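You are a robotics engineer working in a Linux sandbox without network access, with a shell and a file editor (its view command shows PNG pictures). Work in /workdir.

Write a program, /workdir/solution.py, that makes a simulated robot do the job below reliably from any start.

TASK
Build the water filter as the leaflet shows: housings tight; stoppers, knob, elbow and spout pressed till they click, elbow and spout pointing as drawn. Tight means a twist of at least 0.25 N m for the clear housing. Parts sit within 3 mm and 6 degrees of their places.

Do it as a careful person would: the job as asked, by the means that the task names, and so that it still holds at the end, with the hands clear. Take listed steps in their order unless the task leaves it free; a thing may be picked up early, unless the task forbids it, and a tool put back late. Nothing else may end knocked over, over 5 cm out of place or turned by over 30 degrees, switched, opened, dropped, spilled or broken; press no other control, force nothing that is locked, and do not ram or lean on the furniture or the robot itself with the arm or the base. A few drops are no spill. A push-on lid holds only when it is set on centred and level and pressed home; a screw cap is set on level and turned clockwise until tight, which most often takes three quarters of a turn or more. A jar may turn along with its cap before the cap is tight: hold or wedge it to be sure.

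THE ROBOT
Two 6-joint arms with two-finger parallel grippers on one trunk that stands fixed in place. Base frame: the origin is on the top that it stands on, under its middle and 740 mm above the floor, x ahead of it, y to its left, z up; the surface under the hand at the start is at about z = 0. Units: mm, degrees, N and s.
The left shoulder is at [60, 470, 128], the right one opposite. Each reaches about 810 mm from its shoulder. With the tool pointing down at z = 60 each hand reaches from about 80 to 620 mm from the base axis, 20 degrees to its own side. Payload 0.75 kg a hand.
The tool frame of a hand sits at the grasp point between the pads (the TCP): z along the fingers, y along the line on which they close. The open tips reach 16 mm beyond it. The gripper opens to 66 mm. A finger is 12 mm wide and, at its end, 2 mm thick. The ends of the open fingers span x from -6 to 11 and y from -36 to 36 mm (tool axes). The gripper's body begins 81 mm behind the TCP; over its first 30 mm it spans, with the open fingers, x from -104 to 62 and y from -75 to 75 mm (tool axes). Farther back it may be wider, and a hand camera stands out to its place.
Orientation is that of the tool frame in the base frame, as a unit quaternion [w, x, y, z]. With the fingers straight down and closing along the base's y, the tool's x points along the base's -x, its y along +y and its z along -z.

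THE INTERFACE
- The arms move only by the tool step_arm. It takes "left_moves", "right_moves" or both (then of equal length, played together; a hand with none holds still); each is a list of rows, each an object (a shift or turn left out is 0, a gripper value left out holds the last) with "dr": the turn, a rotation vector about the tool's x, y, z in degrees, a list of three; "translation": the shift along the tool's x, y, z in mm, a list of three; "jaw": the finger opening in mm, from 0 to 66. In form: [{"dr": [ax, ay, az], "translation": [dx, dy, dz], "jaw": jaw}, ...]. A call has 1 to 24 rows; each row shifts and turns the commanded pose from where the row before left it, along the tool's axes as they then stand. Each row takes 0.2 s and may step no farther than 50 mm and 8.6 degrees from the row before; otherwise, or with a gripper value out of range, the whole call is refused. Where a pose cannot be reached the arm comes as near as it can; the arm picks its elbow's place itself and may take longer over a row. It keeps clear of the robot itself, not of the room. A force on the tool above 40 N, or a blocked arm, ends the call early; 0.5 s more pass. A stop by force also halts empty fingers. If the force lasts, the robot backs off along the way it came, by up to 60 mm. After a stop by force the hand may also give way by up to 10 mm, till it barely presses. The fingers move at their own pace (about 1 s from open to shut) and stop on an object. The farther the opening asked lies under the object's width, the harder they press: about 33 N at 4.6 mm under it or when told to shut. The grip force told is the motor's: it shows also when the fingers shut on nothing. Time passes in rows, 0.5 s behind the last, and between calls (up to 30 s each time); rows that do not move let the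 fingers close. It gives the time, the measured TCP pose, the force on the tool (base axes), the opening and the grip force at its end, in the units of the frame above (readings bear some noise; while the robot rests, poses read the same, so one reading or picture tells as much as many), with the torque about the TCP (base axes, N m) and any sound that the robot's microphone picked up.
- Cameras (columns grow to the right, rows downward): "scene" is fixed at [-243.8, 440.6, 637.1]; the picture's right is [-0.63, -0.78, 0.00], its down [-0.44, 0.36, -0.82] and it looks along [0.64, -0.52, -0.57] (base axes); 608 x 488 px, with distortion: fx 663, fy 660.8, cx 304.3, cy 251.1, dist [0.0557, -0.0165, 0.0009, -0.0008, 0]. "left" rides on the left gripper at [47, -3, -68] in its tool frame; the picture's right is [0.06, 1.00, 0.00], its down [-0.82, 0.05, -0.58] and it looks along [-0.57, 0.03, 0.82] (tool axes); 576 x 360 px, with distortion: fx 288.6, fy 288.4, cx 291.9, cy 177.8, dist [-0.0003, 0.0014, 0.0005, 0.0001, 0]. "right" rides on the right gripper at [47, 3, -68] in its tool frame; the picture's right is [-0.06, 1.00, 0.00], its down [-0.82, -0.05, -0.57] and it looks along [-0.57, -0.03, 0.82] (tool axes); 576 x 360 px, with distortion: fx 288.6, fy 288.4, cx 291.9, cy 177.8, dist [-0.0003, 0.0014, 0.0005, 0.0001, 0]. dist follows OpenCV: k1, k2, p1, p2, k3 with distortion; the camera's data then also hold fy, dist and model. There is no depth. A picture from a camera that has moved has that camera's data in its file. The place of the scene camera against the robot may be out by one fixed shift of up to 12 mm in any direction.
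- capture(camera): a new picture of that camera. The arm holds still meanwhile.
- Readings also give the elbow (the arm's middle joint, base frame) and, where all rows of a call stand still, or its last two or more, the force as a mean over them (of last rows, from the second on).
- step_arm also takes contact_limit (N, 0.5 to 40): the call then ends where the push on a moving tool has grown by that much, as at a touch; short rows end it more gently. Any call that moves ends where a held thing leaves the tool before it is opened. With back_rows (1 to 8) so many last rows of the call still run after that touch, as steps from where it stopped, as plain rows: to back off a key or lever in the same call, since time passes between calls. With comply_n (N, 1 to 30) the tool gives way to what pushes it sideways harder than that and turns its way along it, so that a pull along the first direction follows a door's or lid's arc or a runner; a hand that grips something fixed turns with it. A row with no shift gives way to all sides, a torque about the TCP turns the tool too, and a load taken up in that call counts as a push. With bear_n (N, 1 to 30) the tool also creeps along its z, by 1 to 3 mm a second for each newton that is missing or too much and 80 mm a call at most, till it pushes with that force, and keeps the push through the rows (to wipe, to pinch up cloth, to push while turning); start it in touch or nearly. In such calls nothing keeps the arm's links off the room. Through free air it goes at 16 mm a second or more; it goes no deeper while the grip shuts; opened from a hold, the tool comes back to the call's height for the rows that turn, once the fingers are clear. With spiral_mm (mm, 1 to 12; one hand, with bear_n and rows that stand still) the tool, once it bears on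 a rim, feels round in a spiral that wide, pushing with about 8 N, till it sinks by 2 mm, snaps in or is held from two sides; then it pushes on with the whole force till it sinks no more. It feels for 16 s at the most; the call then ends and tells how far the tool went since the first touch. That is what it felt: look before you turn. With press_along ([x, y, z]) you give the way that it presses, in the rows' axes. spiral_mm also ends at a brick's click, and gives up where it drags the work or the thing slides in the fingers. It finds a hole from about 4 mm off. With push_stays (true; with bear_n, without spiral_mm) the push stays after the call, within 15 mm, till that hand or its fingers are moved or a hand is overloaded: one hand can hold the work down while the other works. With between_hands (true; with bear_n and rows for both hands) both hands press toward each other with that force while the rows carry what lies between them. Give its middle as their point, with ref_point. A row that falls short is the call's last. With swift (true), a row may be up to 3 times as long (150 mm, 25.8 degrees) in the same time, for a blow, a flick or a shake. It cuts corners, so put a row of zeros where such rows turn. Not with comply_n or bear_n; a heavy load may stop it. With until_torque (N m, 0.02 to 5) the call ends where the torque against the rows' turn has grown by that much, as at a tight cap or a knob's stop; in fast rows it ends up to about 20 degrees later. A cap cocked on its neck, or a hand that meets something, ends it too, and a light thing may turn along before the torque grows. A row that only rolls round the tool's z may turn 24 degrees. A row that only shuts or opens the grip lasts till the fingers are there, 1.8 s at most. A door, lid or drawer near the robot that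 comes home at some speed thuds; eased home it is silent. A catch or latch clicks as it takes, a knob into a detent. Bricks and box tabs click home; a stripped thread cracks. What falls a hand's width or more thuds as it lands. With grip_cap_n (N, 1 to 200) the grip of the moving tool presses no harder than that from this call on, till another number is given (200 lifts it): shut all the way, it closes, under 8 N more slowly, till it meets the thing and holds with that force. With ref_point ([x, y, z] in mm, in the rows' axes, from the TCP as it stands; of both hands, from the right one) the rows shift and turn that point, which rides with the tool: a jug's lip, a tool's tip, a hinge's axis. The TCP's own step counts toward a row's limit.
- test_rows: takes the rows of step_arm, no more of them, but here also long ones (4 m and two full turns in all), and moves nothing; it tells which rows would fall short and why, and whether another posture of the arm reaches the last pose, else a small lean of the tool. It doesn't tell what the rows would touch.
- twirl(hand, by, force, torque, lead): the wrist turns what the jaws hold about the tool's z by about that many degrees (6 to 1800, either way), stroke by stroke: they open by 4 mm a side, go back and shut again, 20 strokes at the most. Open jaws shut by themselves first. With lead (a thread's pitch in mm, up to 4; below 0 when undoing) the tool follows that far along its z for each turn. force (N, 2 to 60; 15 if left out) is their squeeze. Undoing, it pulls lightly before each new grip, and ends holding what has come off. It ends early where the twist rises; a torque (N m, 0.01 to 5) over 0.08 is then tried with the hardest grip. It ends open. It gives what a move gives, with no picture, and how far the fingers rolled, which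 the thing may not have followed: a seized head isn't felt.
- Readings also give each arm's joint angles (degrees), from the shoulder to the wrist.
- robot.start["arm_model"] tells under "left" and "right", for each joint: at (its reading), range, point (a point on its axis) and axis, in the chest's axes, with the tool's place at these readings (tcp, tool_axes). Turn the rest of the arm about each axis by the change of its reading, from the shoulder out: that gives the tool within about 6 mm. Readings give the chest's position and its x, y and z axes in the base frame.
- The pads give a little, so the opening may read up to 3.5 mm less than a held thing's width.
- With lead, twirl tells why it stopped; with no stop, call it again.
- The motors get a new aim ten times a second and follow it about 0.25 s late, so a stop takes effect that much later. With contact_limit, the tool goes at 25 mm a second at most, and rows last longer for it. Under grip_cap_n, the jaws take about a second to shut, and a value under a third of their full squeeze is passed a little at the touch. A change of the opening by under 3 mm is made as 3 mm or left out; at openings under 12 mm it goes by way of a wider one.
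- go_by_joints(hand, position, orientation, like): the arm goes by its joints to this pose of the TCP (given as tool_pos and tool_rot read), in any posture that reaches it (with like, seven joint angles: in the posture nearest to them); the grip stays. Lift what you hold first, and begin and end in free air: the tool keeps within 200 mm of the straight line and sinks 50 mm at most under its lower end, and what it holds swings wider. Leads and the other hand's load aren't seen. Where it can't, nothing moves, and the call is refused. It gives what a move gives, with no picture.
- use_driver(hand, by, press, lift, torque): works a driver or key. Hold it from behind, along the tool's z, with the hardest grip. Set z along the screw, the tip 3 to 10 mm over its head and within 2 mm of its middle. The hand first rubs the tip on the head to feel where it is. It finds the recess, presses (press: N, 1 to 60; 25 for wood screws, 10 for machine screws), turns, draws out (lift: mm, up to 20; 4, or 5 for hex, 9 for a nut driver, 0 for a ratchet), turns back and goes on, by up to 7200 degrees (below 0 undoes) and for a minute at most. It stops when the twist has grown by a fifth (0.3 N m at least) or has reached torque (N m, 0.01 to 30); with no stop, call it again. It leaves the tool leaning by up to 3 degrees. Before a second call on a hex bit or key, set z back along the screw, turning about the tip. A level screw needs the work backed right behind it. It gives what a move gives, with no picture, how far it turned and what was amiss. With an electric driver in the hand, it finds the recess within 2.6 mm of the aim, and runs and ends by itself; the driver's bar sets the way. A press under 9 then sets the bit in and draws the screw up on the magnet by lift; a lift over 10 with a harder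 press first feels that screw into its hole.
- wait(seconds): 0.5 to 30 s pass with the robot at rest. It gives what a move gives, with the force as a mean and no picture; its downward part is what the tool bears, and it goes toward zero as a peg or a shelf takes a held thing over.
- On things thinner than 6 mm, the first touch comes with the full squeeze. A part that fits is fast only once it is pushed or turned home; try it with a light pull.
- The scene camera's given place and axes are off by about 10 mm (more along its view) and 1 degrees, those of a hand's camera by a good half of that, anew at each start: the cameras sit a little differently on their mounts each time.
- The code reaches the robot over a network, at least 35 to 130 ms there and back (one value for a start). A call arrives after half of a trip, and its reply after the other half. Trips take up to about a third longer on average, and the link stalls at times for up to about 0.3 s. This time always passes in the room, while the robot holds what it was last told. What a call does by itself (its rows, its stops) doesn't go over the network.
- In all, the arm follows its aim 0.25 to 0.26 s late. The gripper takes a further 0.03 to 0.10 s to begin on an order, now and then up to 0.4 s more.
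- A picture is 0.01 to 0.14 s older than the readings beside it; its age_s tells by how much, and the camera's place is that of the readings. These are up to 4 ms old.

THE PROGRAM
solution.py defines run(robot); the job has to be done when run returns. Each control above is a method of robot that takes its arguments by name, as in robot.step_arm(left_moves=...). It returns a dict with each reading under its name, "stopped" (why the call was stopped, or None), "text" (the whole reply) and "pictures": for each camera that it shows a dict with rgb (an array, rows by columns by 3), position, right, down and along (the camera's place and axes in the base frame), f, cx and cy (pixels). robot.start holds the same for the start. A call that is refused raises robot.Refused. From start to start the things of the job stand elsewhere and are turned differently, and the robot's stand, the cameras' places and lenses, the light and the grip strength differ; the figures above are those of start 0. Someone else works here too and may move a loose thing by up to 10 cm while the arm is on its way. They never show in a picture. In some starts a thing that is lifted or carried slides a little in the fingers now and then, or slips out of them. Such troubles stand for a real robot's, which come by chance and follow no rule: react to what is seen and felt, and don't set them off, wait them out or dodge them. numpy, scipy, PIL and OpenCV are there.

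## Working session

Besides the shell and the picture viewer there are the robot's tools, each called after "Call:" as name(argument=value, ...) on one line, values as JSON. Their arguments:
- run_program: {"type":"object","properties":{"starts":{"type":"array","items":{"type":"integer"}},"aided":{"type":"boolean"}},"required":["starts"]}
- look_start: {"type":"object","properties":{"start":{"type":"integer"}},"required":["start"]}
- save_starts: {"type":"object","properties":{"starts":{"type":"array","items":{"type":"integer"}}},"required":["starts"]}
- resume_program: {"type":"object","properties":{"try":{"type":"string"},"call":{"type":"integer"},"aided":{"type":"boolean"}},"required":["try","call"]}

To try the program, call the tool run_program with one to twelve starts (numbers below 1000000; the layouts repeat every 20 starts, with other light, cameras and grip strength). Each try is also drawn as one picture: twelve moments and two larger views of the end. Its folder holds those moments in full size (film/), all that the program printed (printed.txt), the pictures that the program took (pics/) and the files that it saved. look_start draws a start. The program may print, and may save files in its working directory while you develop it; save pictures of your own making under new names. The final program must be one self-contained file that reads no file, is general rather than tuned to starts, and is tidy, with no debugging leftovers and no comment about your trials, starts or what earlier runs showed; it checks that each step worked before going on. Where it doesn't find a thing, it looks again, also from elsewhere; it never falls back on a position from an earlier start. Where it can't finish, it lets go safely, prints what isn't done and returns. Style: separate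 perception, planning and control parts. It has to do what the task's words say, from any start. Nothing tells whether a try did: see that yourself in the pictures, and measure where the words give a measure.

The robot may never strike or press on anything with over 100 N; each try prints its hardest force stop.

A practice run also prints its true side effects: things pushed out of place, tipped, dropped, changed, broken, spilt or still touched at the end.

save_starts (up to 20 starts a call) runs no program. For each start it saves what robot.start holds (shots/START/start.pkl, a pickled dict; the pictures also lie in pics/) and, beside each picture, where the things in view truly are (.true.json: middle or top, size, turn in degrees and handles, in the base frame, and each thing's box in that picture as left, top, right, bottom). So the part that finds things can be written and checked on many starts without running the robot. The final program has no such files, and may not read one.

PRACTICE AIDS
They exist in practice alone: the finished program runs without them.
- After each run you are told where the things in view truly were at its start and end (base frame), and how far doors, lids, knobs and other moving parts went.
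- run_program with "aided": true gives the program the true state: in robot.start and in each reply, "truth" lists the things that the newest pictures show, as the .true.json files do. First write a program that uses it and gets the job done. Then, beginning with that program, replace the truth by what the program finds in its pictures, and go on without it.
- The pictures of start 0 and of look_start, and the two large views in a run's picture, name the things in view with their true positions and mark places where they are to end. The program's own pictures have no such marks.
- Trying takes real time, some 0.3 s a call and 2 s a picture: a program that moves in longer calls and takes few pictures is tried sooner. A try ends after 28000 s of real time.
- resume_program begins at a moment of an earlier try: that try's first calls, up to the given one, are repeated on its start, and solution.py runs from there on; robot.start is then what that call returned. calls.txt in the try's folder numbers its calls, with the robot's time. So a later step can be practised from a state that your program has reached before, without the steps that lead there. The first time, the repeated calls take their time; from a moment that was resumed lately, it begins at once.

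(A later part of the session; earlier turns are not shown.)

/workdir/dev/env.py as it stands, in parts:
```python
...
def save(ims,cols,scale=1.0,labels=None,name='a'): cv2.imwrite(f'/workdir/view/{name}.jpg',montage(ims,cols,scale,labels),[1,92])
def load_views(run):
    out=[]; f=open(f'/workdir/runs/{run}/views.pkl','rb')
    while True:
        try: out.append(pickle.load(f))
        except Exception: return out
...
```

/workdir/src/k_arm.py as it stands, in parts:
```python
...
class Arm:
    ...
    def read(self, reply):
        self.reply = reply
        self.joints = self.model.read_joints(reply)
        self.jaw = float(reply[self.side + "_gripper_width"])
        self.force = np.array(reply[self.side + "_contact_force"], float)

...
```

```bash
cd /workdir && cat src/e_vision.py src/f_calibration.py src/k_arm.py
```

```text
# =============================================================================
# Perception, part one: pictures, and fitting a known shape to their edges.
# =============================================================================

# Lines of one finger in the tool frame; y counts outward from the pad.
FINGER_EDGES = [((8.47, 2.18, 15.0), (13.6, 13.2, -10.2)), ((6.5, -0.05, 15.8), (-0.8, -0.1, 15.6)),
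                ((-2.1, 0.05, 14.0), (-21.7, 5.57, -40.0))]
FINGER_HULLS = [[(8.3, 1.8, 15.8), (7.5, 0, 15.8), (-1.6, 0, 15.6), (-36, 9.6, -79), (-36, 60, -79), (22.5, 32.3, -54)],
                [(27, 10, -45), (27, 30, -45), (27, 42, -54), (-20, 42, -70), (-20, 12, -70)]]


class View:
    """One picture of a hand camera, with the arm's readings and what the hand held."""

    def __init__(self, picture, model, joints, jaw, load=None):
        self.model, self.joints, self.jaw, self.load = model, joints, jaw, load
        self.focal = np.array([picture["f"], picture.get("fy", picture["f"])])
        self.middle = np.array([picture["cx"], picture["cy"]])
        self.distortion = np.array(picture.get("dist", np.zeros(5)), float)
        self.image = cv2.GaussianBlur(np.asarray(picture["rgb"], np.float32), (0, 0), 0.7)
        self.image *= 180.0 / max(np.percentile(self.image[::4, ::4], 92), 90.0)
        self.slope_x = cv2.Scharr(self.image, -1, 1, 0) / 32
        self.slope_y = cv2.Scharr(self.image, -1, 0, 1) / 32
        self.refresh()

    def refresh(self):
        """Takes over the arm's present calibration."""
        self.tool = self.model.tool(self.joints)
        self.pose = self.tool @ self.model.mount
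        self.inside = np.pad(np.ones(np.subtract(self.image.shape[:2], 6), np.float32), 3)
        self.free = self.inside * (cv2.dilate(self._finger_mask() | self._load_mask(), np.ones((9, 9))) == 0)
        self._fields = {}

    def _finger_mask(self):
        mask = np.zeros(self.image.shape[:2], np.uint8)
        for hull in FINGER_HULLS:
            for side in (-1, 1):
                corners = self.project(apply(inverse(self.model.mount), finger_points(hull, self.jaw, side)))
                cv2.fillConvexPoly(mask, cv2.convexHull(corners.astype(np.int32)), 1)
        return mask

    def _load_mask(self):
        rows, columns = self.image.shape[:2]
        if self.load is None:
            return np.zeros((rows, columns), np.uint8)
        solids, in_tool = self.load
        camera = inverse(in_tool) @ self.model.mount
        grid = np.stack(np.meshgrid(np.arange(1.5, columns, 4), np.arange(1.5, rows, 4)), -1)
        far = apply(camera, 500 * self.rays(grid.reshape(-1, 2)))
        mask = hidden_by(solids, camera[:3, 3], far, 0.5).reshape(grid.shape[:2]).astype(np.uint8)
        return cv2.resize(mask, (columns, rows), interpolation=cv2.INTER_NEAREST)

    def project(self, points):
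        """Pixels of points that are given in the camera's frame."""
        flat = points[..., :2] / np.maximum(points[..., 2:], 1.0)
        x, y = flat[..., 0], flat[..., 1]
        square = np.minimum(x * x + y * y, 2.0)
        k1, k2, p1, p2 = self.distortion[:4]
        gain = 1 + k1 * square + k2 * square ** 2 + 2 * (p1 * y + p2 * x)
        return np.stack([x * gain + p2 * square, y * gain + p1 * square], -1) * self.focal + self.middle

    def pixels(self, points):
        return self.project(apply(inverse(self.pose), points))

    def rays(self, pixels):
        return unit(np.column_stack([(pixels - self.middle) / self.focal, np.ones(len(pixels))]))

    def edge_field(self, blur, whole):
        """Edge directions as doubled-angle vectors of capped strength, smeared by blur pixels."""
        if (blur, whole) not in self._fields:
            x, y = self.slope_x, self.slope_y
            field = np.dstack([(x * x - y * y).sum(2), 2 * (x * y).sum(2)])
            size = length(field) + 1e-6
            field *= (np.clip((np.sqrt(size) - 2.5) / 9, 0, 1) * (self.inside if whole else self.free) / size)[..., None]
            self._fields[blur, whole] = cv2.GaussianBlur(field, (0, 0), blur) * max(1.0, blur / 1.6)
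        return self._fields[blur, whole]

    def find_edges(self, pixels, normals, reach, whole):
        """For each pixel the offset along its normal to the likeliest edge, and that edge's weight."""
        offsets = np.arange(-reach - 1, reach + 1.01, 0.5)
        grid = pixels[:, None] + offsets[None, :, None] * normals[:, None]
        x, y = sample(self.slope_x, grid), sample(self.slope_y, grid)
        across = length(x * normals[:, None, :1] + y * normals[:, None, 1:])
        along = length(y * normals[:, None, :1] - x * normals[:, None, 1:])
        peaks = ((across >= np.roll(across, 1, 1)) & (across > np.roll(across, -1, 1)) & (across > 1.8 * along)
                 & (sample(self.inside if whole else self.free, grid) > 0.99))
        merit = (peaks * np.sqrt(across) * np.exp(-0.5 * (offsets / reach) ** 2))[:, 1:-1]
        rows, best = np.arange(len(pixels)), merit.argmax(1) + 1
        before, peak, after = (across[rows, best + k] for k in (-1, 0, 1))
        weights = np.clip((peak - 3) / 14, 0, 1) * (merit.max(1) > 0)
        fine = 0.25 * (before - after) / np.minimum(before - 2 * peak + after, -1e-6)
        return np.where(weights > 0, offsets[best] + fine, 0.0), weights


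def finger_points(points, jaw, side):
    return (np.array(points, float) + (0, jaw / 2, 0)) * (1, side, 1)


def sample(image, pixels):
    """The image's values at an array of pixels; zero outside it."""
    grid = pixels.astype(np.float32)
    values = cv2.remap(image, grid if grid.ndim == 3 else grid[None], None, cv2.INTER_LINEAR, borderValue=0)
    return values if grid.ndim == 3 else values[0]


class Contour:
    """The edges that a shape at some pose should show in one view, and how they move with the pose."""

    def __init__(self, view, points, tangents, in_camera):
        self.view = view
        self.pixels = view.project(apply(in_camera, points))
        ahead = unit(view.project(apply(in_camera, points + 0.05 * tangents)) - self.pixels)
        self.normals = np.column_stack([-ahead[:, 1], ahead[:, 0]])
        moves = [np.broadcast_to(axis, points.shape) for axis in np.eye(3)]
        moves += [np.radians(np.cross(axis, points)) for axis in np.eye(3)]
        moved = view.project(apply(in_camera, points + 0.01 * np.array(moves)))
        self.motion = np.moveaxis(moved - self.pixels, 0, -1) / 0.01
        self.slope = np.einsum("ni,nik->nk", self.normals, self.motion)

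    def match(self, moves, blur, whole):
        """The summed agreement with the picture's edges after each of many small moves."""
        pixels = self.pixels + (moves @ self.motion.reshape(-1, 6).T).reshape(len(moves), -1, 2)
        x, y = self.normals.T
        values = sample(self.view.edge_field(blur, whole), pixels)
        return values.reshape(len(moves), -1) @ np.column_stack([x * x - y * y, 2 * x * y]).ravel()


class Fit:
    """A fitted pose, the share of its edges that the pictures bear out, and the evidence for it."""

    def __init__(self, pose, score=0.0, count=0, information=None, pull=None):
        self.pose, self.score, self.count = pose, score, count
        self.information, self.pull = information, pull


class Fitter:
    """Finds the pose of one shape in some views. Blockers are (solids, pose) pairs that may hide it."""

    def __init__(self, views, solids, blockers=(), in_hand=False):
        self.views, self.solids, self.blockers, self.in_hand = views, solids, blockers, in_hand

    def contours(self, pose, pixel_step):
        found = []
        for view in self.views:
            in_camera = inverse(view.pose) @ pose
            eye = inverse(in_camera)[:3, 3]
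            distance = max(60.0, min(solid.distance(eye) for solid in self.solids))
            points, tangents = outline_of(self.solids, eye, distance * pixel_step / view.focal[0])
            seen = self._visible(view, apply(pose, points)) if len(points) else []
            if np.sum(seen) >= 6:
                found.append(Contour(view, points[seen], tangents[seen], in_camera))
        return found

    def _visible(self, view, points):
        local = apply(inverse(view.pose), points)
        pixels = view.project(local)
        seen = sample(view.free, pixels) > 0.99
        if self.in_hand:
            between = np.abs(apply(inverse(view.tool), points)[:, 1]) < view.jaw / 2 - 0.5
            seen |= between & (sample(view.inside, pixels) > 0.99)
        seen &= local[:, 2] > 15
        for solids, pose in self.blockers:
            if seen.any():
                back = inverse(pose)
                seen[seen] = ~hidden_by(solids, apply(back, view.pose[:3, 3]), apply(back, points[seen]), 0.3)
        return seen

    def fit(self, guess, covariance, tries=3):
        """The best fit near a guess; the covariance is that of the guess, in its own frame."""
        starts = self._starts(guess, covariance, tries)
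        fits = [self.refine(guess @ from_vector(move), guess, covariance, reach) for move, reach in starts]

        def merit(fit):
            move = to_vector(inverse(guess) @ fit.pose)
            return fit.score * fit.count / (fit.count + 10) - 0.004 * move @ np.linalg.solve(covariance, move)

        return max(fits, key=merit, default=Fit(guess))

    def _starts(self, guess, covariance, tries):
        """Promising moves away from the guess, by a random search that narrows down."""
        contours = self.contours(guess, 7.0)
        if not contours:
            return []
        motion = np.vstack([contour.motion.reshape(-1, 6) for contour in contours])
        metric = 2 * motion.T @ motion / len(motion)
        doubt = np.sqrt(np.trace(metric @ covariance))
        random, root = np.random.default_rng(0), np.linalg.cholesky(covariance)
        moves = random.normal(size=(int(np.clip(100 * doubt, 300, 5000)), 6)) @ root.T
        moves[0] = 0
        blurs = [4.0, 4.0, 2.0, 2.0] if doubt > 12 else [2.0, 2.0, 1.2]
        for level, blur in enumerate(blurs):
            if level:
                nudges = random.normal(size=(len(moves), 120, 6)) @ root.T * 0.45 ** level
                nudges[:, 0] = 0
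                moves = (moves[:, None] + nudges).reshape(-1, 6)
            merit = sum(contour.match(moves, blur, self.in_hand) for contour in contours)
            moves = distinct_best(moves, merit, metric, 1.5 * blur, 3 * tries)
        return [(move, min(3 + 0.2 * doubt, 10)) for move in moves[:tries]]

    def refine(self, pose, guess, covariance, reach=3.0):
        """Draws the contour onto the nearest edges, by robust least squares."""
        stiffness = np.linalg.inv(covariance)
        for reach in np.geomspace(reach, 1.8, 5 if reach > 4.5 else 3):
            contours = self.contours(pose, 3.0)
            if not contours:
                return Fit(guess)
            edges = [c.view.find_edges(c.pixels, c.normals, round(2 * reach) / 2, self.in_hand) for c in contours]
            offsets, strengths = (np.concatenate(column) for column in zip(*edges))
            slope = np.vstack([contour.slope for contour in contours])
            home, move = to_vector(inverse(pose) @ guess), np.zeros(6)
            for _ in range(4):
                weights = strengths / (1 + ((offsets - slope @ move) / (0.3 * reach)) ** 2) ** 1.5
                information, pull = slope.T @ (weights[:, None] * slope), slope.T @ (weights * offsets)
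                move = np.linalg.solve(information + stiffness, pull + stiffness @ home)
            pose = pose @ from_vector(move)
        borne_out = np.minimum(strengths * 5, 1) * np.exp(-0.5 * ((offsets - slope @ move) / 0.9) ** 2)
        return Fit(pose, float(borne_out.mean()), len(offsets), information, pull - information @ move)


def distinct_best(moves, merit, metric, gap, count):
    """The best few moves that lie at least gap pixels from one another."""
    moves, chosen = moves[np.argsort(-merit)], []
    while len(moves) and len(chosen) < count:
        chosen.append(moves[0])
        apart = moves - moves[0]
        moves = moves[((apart @ metric) * apart).sum(1) > gap ** 2]
    return np.array(chosen)


def spread_about(frame, pose, spreads):
    """The covariance, in the pose's frame, of independent spreads along and about another frame's axes."""
    carry = carry_motion(inverse(pose) @ frame)
    return carry @ np.diag(np.square(spreads)) @ carry.T


class FingerLines:
    """The sharp edges of both fingers, as a shape that a Fitter can place."""

    hides = False

    def __init__(self, jaw):
        self.edges = [finger_points(edge, jaw, side) for edge in FINGER_EDGES for side in (-1, 1)]

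    def outline(self, eye, spacing):
        return [straight_piece(start, end, spacing * length(end - start) / 25) for start, end in self.edges]

    def distance(self, point):
        return length(point)


class FingerFitter(Fitter):
    """Finds the fingers, and with them the tool frame, in one view."""

    def __init__(self, view):
        super().__init__([view], [FingerLines(view.jaw)], in_hand=True)

    def _visible(self, view, points):
        return sample(view.inside, view.pixels(points)) > 0.99


# =============================================================================
# Perception, part two: calibrating both arms on the things that they see.
# =============================================================================

ARM_SPREADS = np.r_[[6, 6, 4, 1, 1, 1], [2.5, 1.5, 1.5, 4, 3, 2], [4, 3.5, 8, 0.4, 0.4, 0.4]]
READING_SPREADS = np.array([0.3, 0.3, 0.4, 0.08, 0.08, 0.08])
FINGER_SPREADS = np.array([0.15, 0.1, 0.3, 0.3, 0.3, 0.1])
FINGERTIP_SPREAD = 9.0


class Calibration:
    """Least squares over the arms' errors and the poses of resting things, from all sightings of them."""

    def __init__(self, models):
        self.models = models
        self.values = np.zeros(18 * len(models))
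        self.stiffness = np.diag(1 / np.tile(ARM_SPREADS, len(models)) ** 2)
        self.homes, self.columns, self.sightings = {}, {}, []
        for model in models:
            typical = model.joints_for(shift(*(model.root[:3, 3] * (1, 0.3, 1) + (280, 0, 0))) @ turn(y=180))
            slope = self._camera_slope(model, typical, model.tool(typical))[:3]
            slope[:, self._arm_columns(model)][:, 12:] = 0
            self.stiffness += slope.T @ slope / FINGERTIP_SPREAD ** 2
        self.covariance = np.linalg.inv(self.stiffness)

    def _arm_columns(self, model):
        first = 18 * self.models.index(model)
        return slice(first, first + 18)

    def _camera_slope(self, model, joints, frame):
        """How the camera moves, in this frame, with each unknown."""
        links = model.links(joints)
        slope = np.zeros((6, len(self.values)))
        slope[:, self._arm_columns(model)] = np.hstack([
            carry_motion(inverse(frame) @ model.root), joint_motions(links, frame),
            carry_motion(inverse(frame) @ links[-1] @ model.mount)])
        return slope

    def add_thing(self, thing, covariance):
        self.homes[thing] = thing.pose
        self.columns[thing] = slice(len(self.values), len(self.values) + 6)
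        self.values = np.r_[self.values, np.zeros(6)]
        self.stiffness = block_diag(self.stiffness, np.linalg.inv(covariance))
        self.covariance = block_diag(self.covariance, covariance)

    def _expect(self, model, joints, thing):
        """The pose of a thing (None: the fingers) in the camera, its slope by the unknowns, and its noise."""
        tool = model.tool(joints)
        pose = tool if thing is None else thing.pose
        slope = -self._camera_slope(model, joints, pose)
        if thing is None:
            slope[:, self._arm_columns(model)][:, :12] = 0
        else:
            slope[:, self.columns[thing]] = np.eye(6)
        noise = spread_about(tool, pose, FINGER_SPREADS if thing is None else READING_SPREADS)
        return inverse(tool @ model.mount) @ pose, slope, noise

    def doubt(self, view, thing):
        """The covariance of where the thing will show in this view."""
        _, slope, noise = self._expect(view.model, view.joints, thing)
        return slope @ self.covariance @ slope.T + noise

    def add_sighting(self, view, thing, fit):
        values, axes = np.linalg.eigh(fit.information + 1e-9 * np.eye(6))
        root = np.sqrt(np.maximum(values, 1e-9))[:, None] * axes.T
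        self.sightings.append((view.model, view.joints, thing, inverse(view.pose) @ fit.pose, root,
                               np.linalg.solve(root.T, fit.pull)))

    def solve(self, rounds=3):
        for number in range(rounds):
            matrix, pull = self.stiffness.copy(), -self.stiffness @ self.values
            for model, joints, thing, seen, root, target in self.sightings:
                expected, slope, noise = self._expect(model, joints, thing)
                miss = target - root @ to_vector(inverse(seen) @ expected)
                weight = np.linalg.inv(np.eye(6) + root @ noise @ root.T)
                if number:
                    weight /= 1 + miss @ weight @ miss / 16
                slope = root @ slope
                matrix += slope.T @ weight @ slope
                pull += slope.T @ weight @ miss
            self.covariance = np.linalg.inv(matrix)
            self.values = self.values + self.covariance @ pull
            for model in self.models:
                model.set_errors(self.values[self._arm_columns(model)])
            for thing, columns in self.columns.items():
                thing.pose = self.homes[thing] @ from_vector(self.values[columns])


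# =============================================================================
# Control, part one: moving one soft arm to true poses.
# =============================================================================

JOINT_PLAY = np.array([0.08, 0.55, 0.2, 0.1, 0.1, 0.1])
JAW_OPEN = 66.0


class Arm:
    """Sends rows to one arm, keeps track of what it was told and closes the loop on its readings."""

    def __init__(self, robot, side):
        self.robot, self.side = robot, side
        self.model = ArmModel(side, robot.start)
        self.load = None
        self.read(robot.start)
        self._forget_aim()

    def read(self, reply):
        self.reply = reply
        self.joints = self.model.read_joints(reply)
        self.jaw = float(reply[self.side + "_gripper_width"])
        self.force = np.array(reply[self.side + "_contact_force"], float)

    def _forget_aim(self):
        self.aim, self.goal, self.leaning = self.joints.copy(), self.joints.copy(), np.zeros(6)

    @property
    def tool(self):
        return self.model.tool(self.joints)

    def look(self):
        picture = self.robot.capture(camera=self.side)["pictures"][self.side]
        return View(picture, self.model, self.joints, self.jaw, self.load)

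    def send(self, rows, **options):
        """Plays rows; tells whether all of them ran."""
        for first in range(0, len(rows), 24):
            self.read(self.robot.step_arm(**{self.side + "_moves": rows[first:first + 24]}, **options))
            if self.reply["stopped"]:
                self._forget_aim()
                return False
        return True

    def _rows(self, aims, step, least=1):
        """Rows that lead the command through these joint angles."""
        rows = []
        for aim in aims:
            probe = self.model.nominal_tool(np.linspace(self.aim, aim, 7))
            moves = np.array([to_vector(inverse(a) @ b) for a, b in zip(probe, probe[1:])])
            count = 6 * max(length(moves[:, :3]).max() / step, length(moves[:, 3:]).max() / min(7.5, step))
            poses = self.model.nominal_tool(np.linspace(self.aim, aim, max(least, int(np.ceil(count))) + 1))
            for move in (to_vector(inverse(a) @ b) for a, b in zip(poses, poses[1:])):
                rows.append({"translation": move[:3].tolist(), "dr": move[3:].tolist()})
            self.aim = aim
        return rows

    def follow(self, path, step=35.0, gain=0.6, **options):
        """Goes through joint angles, leading each joint by its play and by what it last fell short."""
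        aims, last = [], self.joints
        lead = self.aim - self.goal + gain * (self.goal - self.joints) - JOINT_PLAY * self.leaning
        for goal in path:
            self.leaning = np.where(np.abs(goal - last) > 0.15, np.sign(goal - last), self.leaning)
            aims.append(goal + lead + JOINT_PLAY * self.leaning)
            self.goal = last = goal
        return self.send(self._rows(aims, step, 2 if len(path) == 1 else 1), **options)

    def glide(self, pose, step=15.0, **options):
        """Goes to a true pose in a straight line."""
        start = self.model.tool(self.goal)
        move = to_vector(inverse(start) @ pose)
        count = max(1, int(np.ceil(max(length(move[:3]) / (0.9 * step), length(move[3:]) / 6.5))))
        poses = np.array([blend(start, pose, (k + 1) / count) for k in range(count)])
        return self.follow(self.model.joints_for(poses), step, **options)

    def settle(self, pose, point=(0, 0, 0), sideways=0.6, upward=1.2, tries=6):
        """Corrects until this point of the tool frame rests where the pose puts it."""
        for _ in range(tries):
            miss = apply(pose, point) - apply(self.tool, point)
            if length(miss[:2]) < sideways and abs(miss[2]) < upward and length(turn_of(inverse(pose) @ self.tool)) < 0.8:
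                return True
            if not self.glide(pose):
                break
        return False

    def set_jaw(self, opening, force=None):
        self.send([{"jaw": float(opening)}], **({} if force is None else {"grip_cap_n": force}))
```

```bash
cd /workdir && cat dev/env.py dev/rec.py dev/x0.py dev/x1.py dev/mont.py; sed -n 60,98p dev/trk0.py
```

```text
import glob, pickle, sys, json, time, os
os.environ['OPENBLAS_NUM_THREADS']='1'
sys.path.insert(0,'/workdir/dev')
for _f in sorted(glob.glob('/workdir/src/*.py')): exec(compile(open(_f).read(),_f,'exec'))
from mont import montage
np.set_printoptions(precision=2, suppress=True, linewidth=200)
def draw(v,items,scale=1.5,step=4,in_hand=False,mask=False):
    im=np.clip(v.image[:,:,::-1],0,255).astype(np.uint8).copy()
    if mask: im[v.free==0,0]=160
    im=cv2.resize(im,None,fx=scale,fy=scale,interpolation=cv2.INTER_CUBIC)
    for it in items:
        for c in Fitter([v],it[0],in_hand=in_hand).contours(it[1],step):
            for u in c.pixels: cv2.circle(im,tuple(np.round(((u+.5)*scale-.5)*16).astype(int).tolist()),11,it[2] if len(it)>2 else (0,0,255),-1,cv2.LINE_AA,4)
    return im
def save(ims,cols,scale=1.0,labels=None,name='a'): cv2.imwrite(f'/workdir/view/{name}.jpg',montage(ims,cols,scale,labels),[1,92])
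def load_views(run):
    out=[]; f=open(f'/workdir/runs/{run}/views.pkl','rb')
    while True:
        try: out.append(pickle.load(f))
        except Exception: return out
_ST=pickle.load(open('/workdir/shots/0/start.pkl','rb'))
def mkview(d,errors=None,load=None):
    m=ArmModel(d['side'],_ST); m.nominal_mount=d['mount0']; m.set_errors(d['errors'] if errors is None else errors)
    pic=dict(d['pic']); pic['rgb']=cv2.imdecode(pic['rgb'],1)
    v=View(pic,m,d['joints'],d['jaw'],load); v.truth=d['truth']; v.number=d['n']; return v


# ---- dev recorder ----
import pickle as _pickle, time as _time, traceback as _tb
np.set_printoptions(precision=2, suppress=True, linewidth=220)
_LOG = open('log.txt', 'w'); _VIEWS = open('views.pkl', 'wb'); _N = dict(calls=0, views=0); TRUTH = {}
def log(*a):
    print(f"[{_N['calls']}]", *a, file=_LOG); _LOG.flush()
class Rec:
    def __init__(s, robot): s._r = robot; s.start = robot.start; s.Refused = robot.Refused; s.truth = robot.start.get('truth')
    def __getattr__(s, name):
        def call(**kw):
            r = getattr(s._r, name)(**kw); _N['calls'] += 1
            s.truth = r.get('truth')
            if name == 'capture': s.pic = list(r['pictures'].values())[0]
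            else:
                extra = [l for l in r['text'].split('\n') if not l.startswith(('left_', 'right_', 'chest', 'time', 'left joints allow', 'right joints allow', 'truth'))]
                if extra or r['stopped']: log('  <<', name, {k: v for k, v in kw.items() if 'moves' not in k}, 'stopped:', r['stopped'], '|', ' | '.join(extra))
            return r
        return call
_look = Arm.look
def _rec_look(self, *a, tag='', **k):
    v = _look(self, *a, **k); v.number = _N['views']; _N['views'] += 1
    pic = dict(self.robot.pic); pic['rgb'] = cv2.imencode('.png', np.asarray(pic['rgb']))[1]
    _pickle.dump(dict(n=v.number, call=_N['calls'], tag=tag, side=self.side, pic=pic, joints=v.joints, jaw=v.jaw, errors=self.model.errors.copy(), mount0=self.model.nominal_mount, truth=self.robot.truth, load=getattr(self, 'load_tag', None)), _VIEWS); _VIEWS.flush()
    return v
Arm.look = _rec_look
def truth(robot, name, near=None):
    c = [t for t in robot.truth if name in t['name']]
    if near is not None: c.sort(key=lambda t: length(np.array(t['centre'][:len(near)]) - near))
    return c[0] if c else None
def tstr(robot, name, near=None):
    t = truth(robot, name, near) if robot.truth else None
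    return t and f"{t['name']} {t['centre']} yaw {t['yaw']} tilt {t['tilt']}"
DOWN = turn(y=180)
class Th: pass
def az(arm, p): return heading(np.array(p) - arm.model.root[:3, 3])
def aimat(arm, t, dist, yaw=0, tilt=0, roll=0, spin=0):
    R = turn(z=az(arm, t) + yaw) @ turn(y=-tilt) @ turn(x=roll) @ DOWN @ turn(z=spin)
    return shift(*(np.array(t) - apply(R, np.array([47, 0, -68]) + dist * np.array([-0.33, 0, 0.944])))) @ R
def goj(arm, pose):
    q = arm.model.joints_for(pose); assert np.isfinite(q).all() and q[4] < 124 and abs(q[5])<173, q
    return arm.follow([q])
def calibrate(robot, arms):
    C = Calibration([a.model for a in arms]); t = truth(robot, 'filter'); b = Th(); b.pose = shift(*t['centre'][:2]) @ turn(z=t['yaw'])
    C.add_thing(b, np.diag([.3, .3, .1, .02, .02, .3]) ** 2)
    goj(arms[1], shift(300, -400, 250) @ DOWN)
    for arm in arms:
        c = b.pose[:3, 3] + [0, 0, 35]
        for k, a in enumerate([(290, 0, 15), (260, 0, 30, 0, 50), (240, 0, 12, 15, -60), (220, 0, 10, -15, 90), (210, 0, 5, 0, 0), (210, 0, 30, 10, -30)]):
            goj(arm, aimat(arm, c, *a)); v = arm.look(tag='cal')
            if k < 3:
                f = FingerFitter(v).fit(v.tool, C.doubt(v, None)); C.add_sighting(v, None, f); C.solve(); v.refresh()
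            f = Fitter([v], BASE_SOLIDS).fit(b.pose, C.doubt(v, b) * 1.5)
            log('cal', round(f.score, 2), f.count, to_vector(inverse(b.pose) @ f.pose))
            if f.score > .55: C.add_sighting(v, b, f); C.solve()
        log(arm.side, np.round(arm.model.errors, 3).tolist())
        arm.glide(shift(z=90) @ arm.tool, 40)
        goj(arm, shift(300, arm.model.root[1, 3] * .8, 250) @ DOWN)
    _pickle.dump(([(a.model.errors, a.model.nominal_mount) for a in arms], b.pose), open('cal.pkl', 'wb'))
    return b
def run(robot):
    import os; log(os.getcwd(), os.path.exists('/workdir/NOTES.md'), os.cpu_count())
    robot = Rec(robot); L, R = arms = [Arm(robot, s) for s in ('left', 'right')]
    b = calibrate(robot, arms); log('CAL DONE')
    for tag, t, views in (('tray', (348, 290, 10), [(330, 0, 0), (300, 40, 10)]), ('ring', (266, 290, 14), [(130, 0, 0), (130, 30, 20)]), ('stopper', (331, 231, 14), [(125, 0, 0), (125, 30, 30)]),
                          ('cart', (443, 290, 60), [(190, 20, 35), (170, 0, 5)])):
        for a in views: goj(L, aimat(L, t, *a)); L.look(tag=tag)
    goj(L, shift(300, 380, 250) @ DOWN)
    for tag, t, views in (('tray', (350, -350, 10), [(340, 0, 0), (340, 40, 15)]), ('hous', (446, -266, 110), [(170, 10, 0), (170, 0, 25), (200, -20, 45)]),
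                          ('spout', (360, -394, 120), [(200, -50, 40), (190, 0, 40), (180, 30, 25), (170, 0, 0), (170, -50, 10)]), ('x', (300, -300, 10), [(300, 0, 0)]),
                          ('elbow', (353, -245, 12), [(135, 0, 15), (135, 40, 25), (140, -60, 25), (140, -100, 15)]), ('knob', (298, -312, 13), [(135, -30, 15), (135, -60, 30)]), ('catcher', (263, -390, 14), [(150, -50, 25), (150, 0, 10)])):
        for a in views: goj(R, aimat(R, t, *a)); R.look(tag=tag)
    R.glide(shift(z=150) @ R.tool, 40)
    p = apply(b.pose, (-50, 0, DECK)); T = shift(*p) @ turn(z=26) @ DOWN
    goj(R, shift(z=120) @ T); R.set_jaw(0); R.glide(shift(z=30) @ T); R.settle(shift(z=22) @ T)
    def st(tag): log(tag, 'tool', apply(turn(z=-az(R, p)), R.tool[:3, 3] - p), 'aim', apply(turn(z=-az(R, p)), R.model.tool(R.aim)[:3, 3] - p), 'dq', R.aim - R.joints, 'f', apply(turn(z=-az(R, p)), R.force), R.reply['right_moment'], R.reply['time'])
    st('above')
    for z in (18, 14, 10, 6, 2, -2, -6, -10, -14, -6, 2, 10, 18, 30):
        R.glide(shift(z=z) @ T, gain=0); st(z)
    R.glide(shift(z=-10) @ T, step=3, gain=0, contact_limit=6); st('limit')
    R.send([{}] * 3); st('still')
    R.glide(shift(z=30) @ T, gain=0); st('up')
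    R.glide(shift(z=22) @ T, gain=0); st('22')
    R.settle(shift(z=19) @ T); st('19')
    for n in (8, 8, 20, 30):
        R.send([{}] * 12, bear_n=n); st(f'bear {n}')
    R.send([{}] * 3); st('still')
    R.glide(shift(z=60) @ T, gain=0); st('up')
    R.glide(shift(z=50) @ T, gain=0); st('50')
import cv2, numpy as np, sys
def montage(imgs, cols, scale=1.0, labels=None):
    ims=[cv2.imread(i) if isinstance(i,str) else i for i in imgs]
    ims=[cv2.resize(i,None,fx=scale,fy=scale,interpolation=cv2.INTER_CUBIC if scale>1 else cv2.INTER_AREA) for i in ims]
    h=max(i.shape[0] for i in ims); w=max(i.shape[1] for i in ims)
    rows=(len(ims)+cols-1)//cols
    out=np.zeros((rows*h,cols*w,3),np.uint8)
    for k,i in enumerate(ims):
        if i.ndim==2: i=cv2.cvtColor(i,cv2.COLOR_GRAY2BGR)
        i=i.copy()
        if labels: cv2.putText(i,str(labels[k]),(4,14),0,0.5,(0,255,255),1)
        out[k//cols*h:k//cols*h+i.shape[0],k%cols*w:k%cols*w+i.shape[1]]=i
    return out
if __name__=='__main__':
    out,cols,scale=sys.argv[1],int(sys.argv[2]),float(sys.argv[3])
    fs=sys.argv[4:]
    cv2.imwrite(out,montage(fs,cols,scale,[f.split('/')[-1][:-4] if 'shots' not in f else f.split('/')[1] for f in fs]))
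    for solids,T in items:
        P,uv,n=contour(v,solids,T,px)
        for u in uv: cv2.circle(im,tuple(np.round(((u+.5)*scale-.5)*16).astype(int).tolist()),12,(0,0,255),-1,cv2.LINE_AA,4)
    return im
def strength(v,solids,T,px=2):
    P,uv,n=contour(v,solids,T,px)
    if len(P)==0: return np.zeros(0)
    g=uv[:,None]; gx,gy=v.samp(v.gx,g)[:,0],v.samp(v.gy,g)[:,0]
    return length(gx*n[:,0:1]+gy*n[:,1:2])
def tune(par,build,vts,keys,span=1.5,N=9):
    for k in keys:
        ds=np.linspace(-span,span,N); sc=[]
        for d in ds:
            S=build({**par,k:par[k]+d},k); sc.append(np.mean(np.sqrt(np.concatenate([strength(v,S,T) for v,T in vts]))))
        i=int(np.clip(np.argmax(sc),1,N-2)); l,m,r=sc[i-1:i+2]
        par[k]=round(float(par[k]+ds[i]+np.clip(0.5*(l-r)/min(l-2*m+r,-1e-9),-1,1)*(ds[1]-ds[0])),2)
    return par
def multi(v,B,T0,N=6,rng=np.random.default_rng(0),sd=(5,5,5,2,2,2.5)):
    best=None
    for k in range(N):
        T=from_vector(rng.normal(size=6)*sd*(k>0))@T0
        try:
            T,sc=coarse(v,B,T,36,3); T,o=refine(v,B,T,(20,14,10,6,4,3,2,2))
        except Exception as e: continue
        if best is None or o['score']>best[1]['score']: best=(T,o)
        if best[1]['score']>0.7: break
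    return best
SH={'left':np.array([60,470,128.]),'right':np.array([60,-470,128.])}
SG={'left':-1,'right':1}
def frames(side,q):
    s=SG[side]
    F=[shift(*SH[side])@turn(z=s*q[0])]
    F.append(F[-1]@turn(y=q[1])); F.append(F[-1]@shift(60,0,300)@turn(y=q[2])); F.append(F[-1]@shift(z=200)@turn(z=s*q[3]))
    F.append(F[-1]@shift(z=100)@turn(y=q[4])); F.append(F[-1]@shift(z=199.8)@turn(z=s*q[5])); return F
def mount(side):
    s=SG[side]; return from_axes([-.06*s,.9982,0],[-.8165,-.049*s,-.575],[-.574,-.035*s,.818],[47,3*s,-68.6])
def toolpose(r,side):
    q=r[side+'_tool_rot']; T=shift(*r[side+'_tool_pos']); T[:3,:3]=Rotation.from_quat([q[1],q[2],q[3],q[0]]).as_matrix(); return T
def joints(r,side): return np.array(r[side+'_joint angles'])[[0,1,3,4,5,6]]
```

Call:
run_program(starts=[11], aided=true)

```text
start 11: the program ran to its end; ended at 166 s after 123 calls; force stops 0; side effects: none; picture: runs/009_start11/film.png
truly, at the start (base frame, mm): filter base middle [293.0, 7.0, 33.0], turned 26.0 degrees; seal ring middle [266.0, 374.0, 14.0], turned -90.0 degrees; sediment cartridge middle [443.0, 206.0, 49.0], turned -90.0 degrees; seal ring middle [266.0, 290.0, 14.0], turned -90.0 degrees; carbon cartridge middle [443.0, 374.0, 49.0], turned -90.0 degrees; seal ring middle [266.0, 206.0, 14.0], turned -90.0 degrees; ceramic cartridge middle [443.0, 290.0, 49.0], turned -90.0 degrees; drip catcher middle [263.0, -390.0, 14.0], turned -90.0 degrees; green stopper middle [363.0, 374.0, 13.0], turned -90.0 degrees; clear housing middle [446.0, -266.0, 72.0], turned -90.0 degrees; green stopper middle [334.0, 327.0, 13.0], turned 64.0 degrees; clear housing middle [446.0, -350.0, 72.0], turned -90.0 degrees; green stopper middle [331.0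, 231.0, 13.0], turned -13.0 degrees; clear housing middle [446.0, -434.0, 72.0], turned -90.0 degrees; inlet elbow middle [353.0, -245.0, 12.0], turned 6.0 degrees; valve knob middle [298.0, -312.0, 13.0], turned 121.0 degrees
truly, at the end (base frame, mm): filter base middle [293.0, 7.0, 33.0], turned 26.0 degrees; seal ring middle [266.0, 374.0, 14.0], turned -90.0 degrees; sediment cartridge middle [443.0, 206.0, 49.0], turned -90.0 degrees; seal ring middle [266.0, 290.0, 14.0], turned -90.0 degrees; carbon cartridge middle [443.0, 374.0, 49.0], turned -90.0 degrees; seal ring middle [266.0, 206.0, 14.0], turned -90.0 degrees; ceramic cartridge middle [443.0, 290.0, 49.0], turned -90.0 degrees; drip catcher middle [263.0, -390.0, 14.0], turned -90.0 degrees; green stopper middle [363.0, 374.0, 13.0], turned -90.0 degrees; clear housing middle [446.0, -266.0, 72.0], turned -90.0 degrees; green stopper middle [334.0, 327.0, 13.0], turned 64.0 degrees; clear housing middle [446.0, -350.0, 72.0], turned -90.0 degrees; green stopper middle [331.0, 231.0, 13.0], turned -13.0 degrees; clear housing middle [446.0, -434.0, 72.0], turned -90.0 degrees; inlet elbow middle [353.0, -245.0, 12.0], turned 6.0 degrees; spout middle [360.0, -394.0, 80.0], turned -90.0 degrees
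```

```bash
cd /workdir && cut -c1-330 runs/009_start11/log.txt; ls runs/009_start11
```

```text
[0] /workdir/runs/009_start11 True 2
[3] cal 0.87 501 [ 13.66 -20.18   1.68  -1.62  -5.63  -1.41]
[5] cal 0.79 547 [-0.69  2.2   0.41  0.04 -0.02 -0.09]
[7] cal 0.78 572 [-0.39 -0.46 -0.22  0.15  0.13 -0.05]
[9] cal 0.78 826 [-1.98 -0.42  0.47  0.05 -0.02 -0.06]
[11] cal 0.8 656 [-0.2   0.17 -0.13  0.1   0.    0.08]
[13] cal 0.7 704 [-0.62  0.01  0.79 -0.05  0.04 -0.08]
[13] left [4.034, 5.485, -6.942, -0.711, 0.207, 0.31, 1.935, -0.522, -0.558, -5.259, 3.282, 0.754, 2.564, -0.016, -0.782, 0.361, 0.107, 0.476]
[17] cal 0.83 526 [-12.53   9.22   4.45   3.72   2.5   -1.82]
[19] cal 0.8 627 [ 1.6   0.68 -1.11  0.4   0.01 -0.15]
[21] cal 0.75 552 [-2.03 -0.73 -0.96 -0.37  0.45 -0.08]
[23] cal 0.76 683 [-1.27  0.19 -0.4   0.58  0.62  0.18]
[25] cal 0.79 505 [-0.08 -0.71 -0.18  0.07  0.08  0.1 ]
[27] cal 0.74 641 [-0.23  0.29  0.51 -0.14 -0.08 -0.14]
[27] right [0.146, 1.286, 3.287, 0.592, -0.943, 0.212, 1.325, 2.12, -0.209, -4.011, -0.566, -0.162, 3.033, 3.604, -4.039, -0.142, -0.347, -0.141]
[29] CAL DONE
[94] above tool [-0.45 -0.06 20.93] aim [ 1.46  0.57 32.17] dq [-0.08 -1.22 -0.14  0.35  0.12 -0.19] f [ 7.71 -0.05 -4.  ] [0.08, -0.13, 0.0] 125.7
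[95] 18 tool [ 0.29  0.08 19.89] aim [ 0.08  0.47 18.73] dq [-0.11  0.14 -0.01  0.42  0.02 -0.2 ] f [-2.38  0.53  1.2 ] [-0.01, -0.08, 0.04] 126.7
[96] 14 tool [ 1.31  0.01 18.89] aim [ 0.09  0.46 14.73] dq [-0.1   0.43  0.1   0.4   0.03 -0.22] f [ 2.23 -0.16  3.8 ] [-0.21, 0.02, 0.01] 127.7
[97] 10 tool [ 0.65  0.03 16.52] aim [ 0.09  0.46 10.73] dq [-0.1   0.7  -0.04  0.41 -0.07 -0.11] f [0.92 0.38 4.2 ] [-0.22, 0.02, 0.04] 128.7
[98] 6 tool [ 0.73  0.09 16.05] aim [0.1  0.45 6.73] dq [-0.07  0.96  0.22  0.34 -0.58  0.07] f [ 3.51  0.15 12.7 ] [-0.42, 0.09, 0.08] 129.7
[99] 2 tool [ 0.71  0.19 15.78] aim [0.11 0.45 2.73] dq [-0.07  1.42  0.19  0.31 -0.76  0.24] f [-2.35 -0.86 16.8 ] [-0.22, 0.03, 0.11] 130.7
[100] -2 tool [ 0.69  0.26 15.78] aim [ 0.11  0.44 -1.27] dq [-0.07  1.73  0.45  0.31 -1.34  0.24] f [-10.81  -0.04  18.3 ] [-0.33, 0.13, 0.14] 131.7
[101] -6 tool [ 0.69  0.26 15.78] aim [ 0.12  0.43 -5.26] dq [-0.07  2.06  0.71  0.31 -1.92  0.24] f [-9.67 -0.43 25.1 ] [-0.56, 0.13, 0.18] 132.7
[102] -10 tool [ 1.64  0.32 15.7 ] aim [ 0.12  0.43 -9.26] dq [-0.07  2.38  0.94  0.33 -2.2   0.34] f [-10.88   0.15  30.4 ] [-0.71, 0.3, 0.2] 133.7
[103] -14 tool [ 3.24  0.43 15.84] aim [  0.13   0.42 -13.26] dq [-0.07  2.72  1.2   0.31 -2.34  0.34] f [-11.54   0.42  33.3 ] [-0.74, 0.26, 0.22] 134.7
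[104] -6 tool [ 3.21  0.37 15.82] aim [ 0.12  0.43 -5.26] dq [-0.07  2.1   0.64  0.3  -1.11  0.35] f [-12.62  -0.36  23.3 ] [-0.21, 0.05, 0.14] 135.7
[105] 2 tool [ 3.24  0.41 15.84] aim [0.11 0.45 2.73] dq [-0.15  1.46  0.12  0.44  0.06  0.08] f [-4.75 -0.56 14.7 ] [0.05, 0.1, 0.11] 136.7
[106] 10 tool [ 0.33  0.04 15.96] aim [ 1.55  0.48 12.68] dq [-0.13  0.76 -0.66  0.5   0.34 -0.46] f [-10.03   0.17   0.9 ] [0.2, 0.0, -0.01] 137.7
[107] 18 tool [-1.74 -0.23 16.6 ] aim [ 1.5   0.49 20.7 ] dq [-0.12  0.17 -1.12  0.52  0.72 -0.41] f [-6.27 -0.54 -2.1 ] [0.17, -0.08, -0.06] 138.7
[108] 30 tool [-1.4  -0.33 28.96] aim [ 2.61  0.6  42.18] dq [-0.11 -1.07 -0.81  0.52  0.38 -0.41] f [ 4.72  0.11 -4.5 ] [0.12, 0.01, -0.01] 139.7
[109]   << step_arm {'contact_limit': 6} stopped: stopped in row 15 (right hand): the force on the tool changed by as much as was asked; the commanded pose now lies on the row's line, as far along as the tool got | stopped in row 15 (right hand): the force on the tool changed by as much as was asked; the commanded pose now lies 
[109] limit tool [ 0.45 -0.06 15.9 ] aim [ 0.45 -0.06 15.9 ] dq [0. 0. 0. 0. 0. 0.] f [-2.02 -0.08 -1.  ] [0.19, -0.13, 0.0] 143.3
[110] still tool [-1.1  -0.45 15.96] aim [ 0.45 -0.06 15.9 ] dq [-0.02  0.01 -0.01  0.18 -0.44 -0.17] f [-3.09 -0.63  0.2 ] [0.21, -0.05, -0.01] 144.5
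[111] up tool [-2.31 -0.25 25.6 ] aim [ 1.31  0.39 35.72] dq [-0.01 -1.15 -0.06  0.19 -0.56 -0.13] f [ 2.25  0.06 -6.3 ] [0.19, -0.15, 0.03] 145.5
[112] 22 tool [-0.5  -0.01 23.54] aim [ 0.03  0.37 25.73] dq [-0.04 -0.62  0.63  0.21 -0.87 -0.13] f [ 8.21 -0.49  0.8 ] [-0.23, 0.03, 0.01] 146.5
[116] 19 tool [-0.09  0.46 19.07] aim [ 2.73 -0.82 21.05] dq [-0.16 -0.22 -0.01  0.02 -0.7  -0.2 ] f [-2.19  0.07 -0.3 ] [-0.17, 0.15, -0.01] 150.6
[117] bear 8 tool [ 3.59  0.55 16.17] aim [ 2.73 -0.82 21.05] dq [-0.18 -0.33 -0.43  0.03  1.03 -0.17] f [-2.3  1.1  9.9] [-0.32, 0.15, 0.07] 153.6
[118] bear 8 tool [ 3.58  0.55 16.09] aim [ 2.73 -0.82 21.05] dq [-0.18 -0.33 -0.43  0.03  1.03 -0.17] f [-0.99 -0.74 12.6 ] [-0.32, 0.17, 0.05] 156.6
[119] bear 20 tool [ 3.52  0.67 15.98] aim [ 2.73 -0.82 21.05] dq [-0.19 -0.01 -1.03  0.01  1.8  -0.09] f [-6.37 -0.04 22.2 ] [-0.51, 0.24, 0.1] 159.6
[120] bear 30 tool [ 4.52  0.98 15.6 ] aim [ 2.73 -0.82 21.05] dq [-0.21  0.06 -1.24 -0.02  2.39  0.19] f [-14.8   -0.07  31.2 ] [-0.51, 0.23, 0.21] 162.6
[121] still tool [ 4.52  0.98 15.6 ] aim [ 2.73 -0.82 21.05] dq [-0.21  0.06 -1.24 -0.02  2.39  0.19] f [-12.86  -1.1   31.9 ] [-0.65, 0.23, 0.22] 163.8
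[122] up tool [-1.39  0.46 21.94] aim [ 1.9  -0.81 62.  ] dq [-0.17 -2.72 -3.34 -0.1   4.61 -0.06] f [-0.65 -0.27 -4.6 ] [0.17, -0.08, 0.0] 165.2
[123] 50 tool [ 2.4   1.03 21.49] aim [ 1.93 -0.81 52.01] dq [-0.23 -2.2  -2.33 -0.07  4.2  -0.07] f [ 4.28 -0.39  1.7 ] [-0.21, 0.06, 0.05] 166.2
cal.pkl
calls.txt
film
film.png
log.txt
pics
printed.txt
solution.py
views.pkl
```

```bash
cd /workdir && cat > /tmp/a.py <<'E'
exec(open('/workdir/dev/env.py').read())
D=load_views('009_start11')
print([(d['n'],d['tag']) for d in D])
ims=[cv2.imdecode(d['pic']['rgb'],1)[:,:,::-1] for d in D[12:]]
save(ims[:15],3,1.0,[d['n'] for d in D[12:]],'a'); save(ims[15:],3,1.0,[d['n'] for d in D[27:]],'b')
E
python3 /tmp/a.py
```

```text
[(0, 'cal'), (1, 'cal'), (2, 'cal'), (3, 'cal'), (4, 'cal'), (5, 'cal'), (6, 'cal'), (7, 'cal'), (8, 'cal'), (9, 'cal'), (10, 'cal'), (11, 'cal'), (12, 'tray'), (13, 'tray'), (14, 'ring'), (15, 'ring'), (16, 'stopper'), (17, 'stopper'), (18, 'cart'), (19, 'cart'), (20, 'tray'), (21, 'tray'), (22, 'hous'), (23, 'hous'), (24, 'hous'), (25, 'spout'), (26, 'spout'), (27, 'spout'), (28, 'spout'), (29, 'spout'), (30, 'x'), (31, 'elbow'), (32, 'elbow'), (33, 'elbow'), (34, 'elbow'), (35, 'knob'), (36, 'knob'), (37, 'catcher'), (38, 'catcher')]
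```

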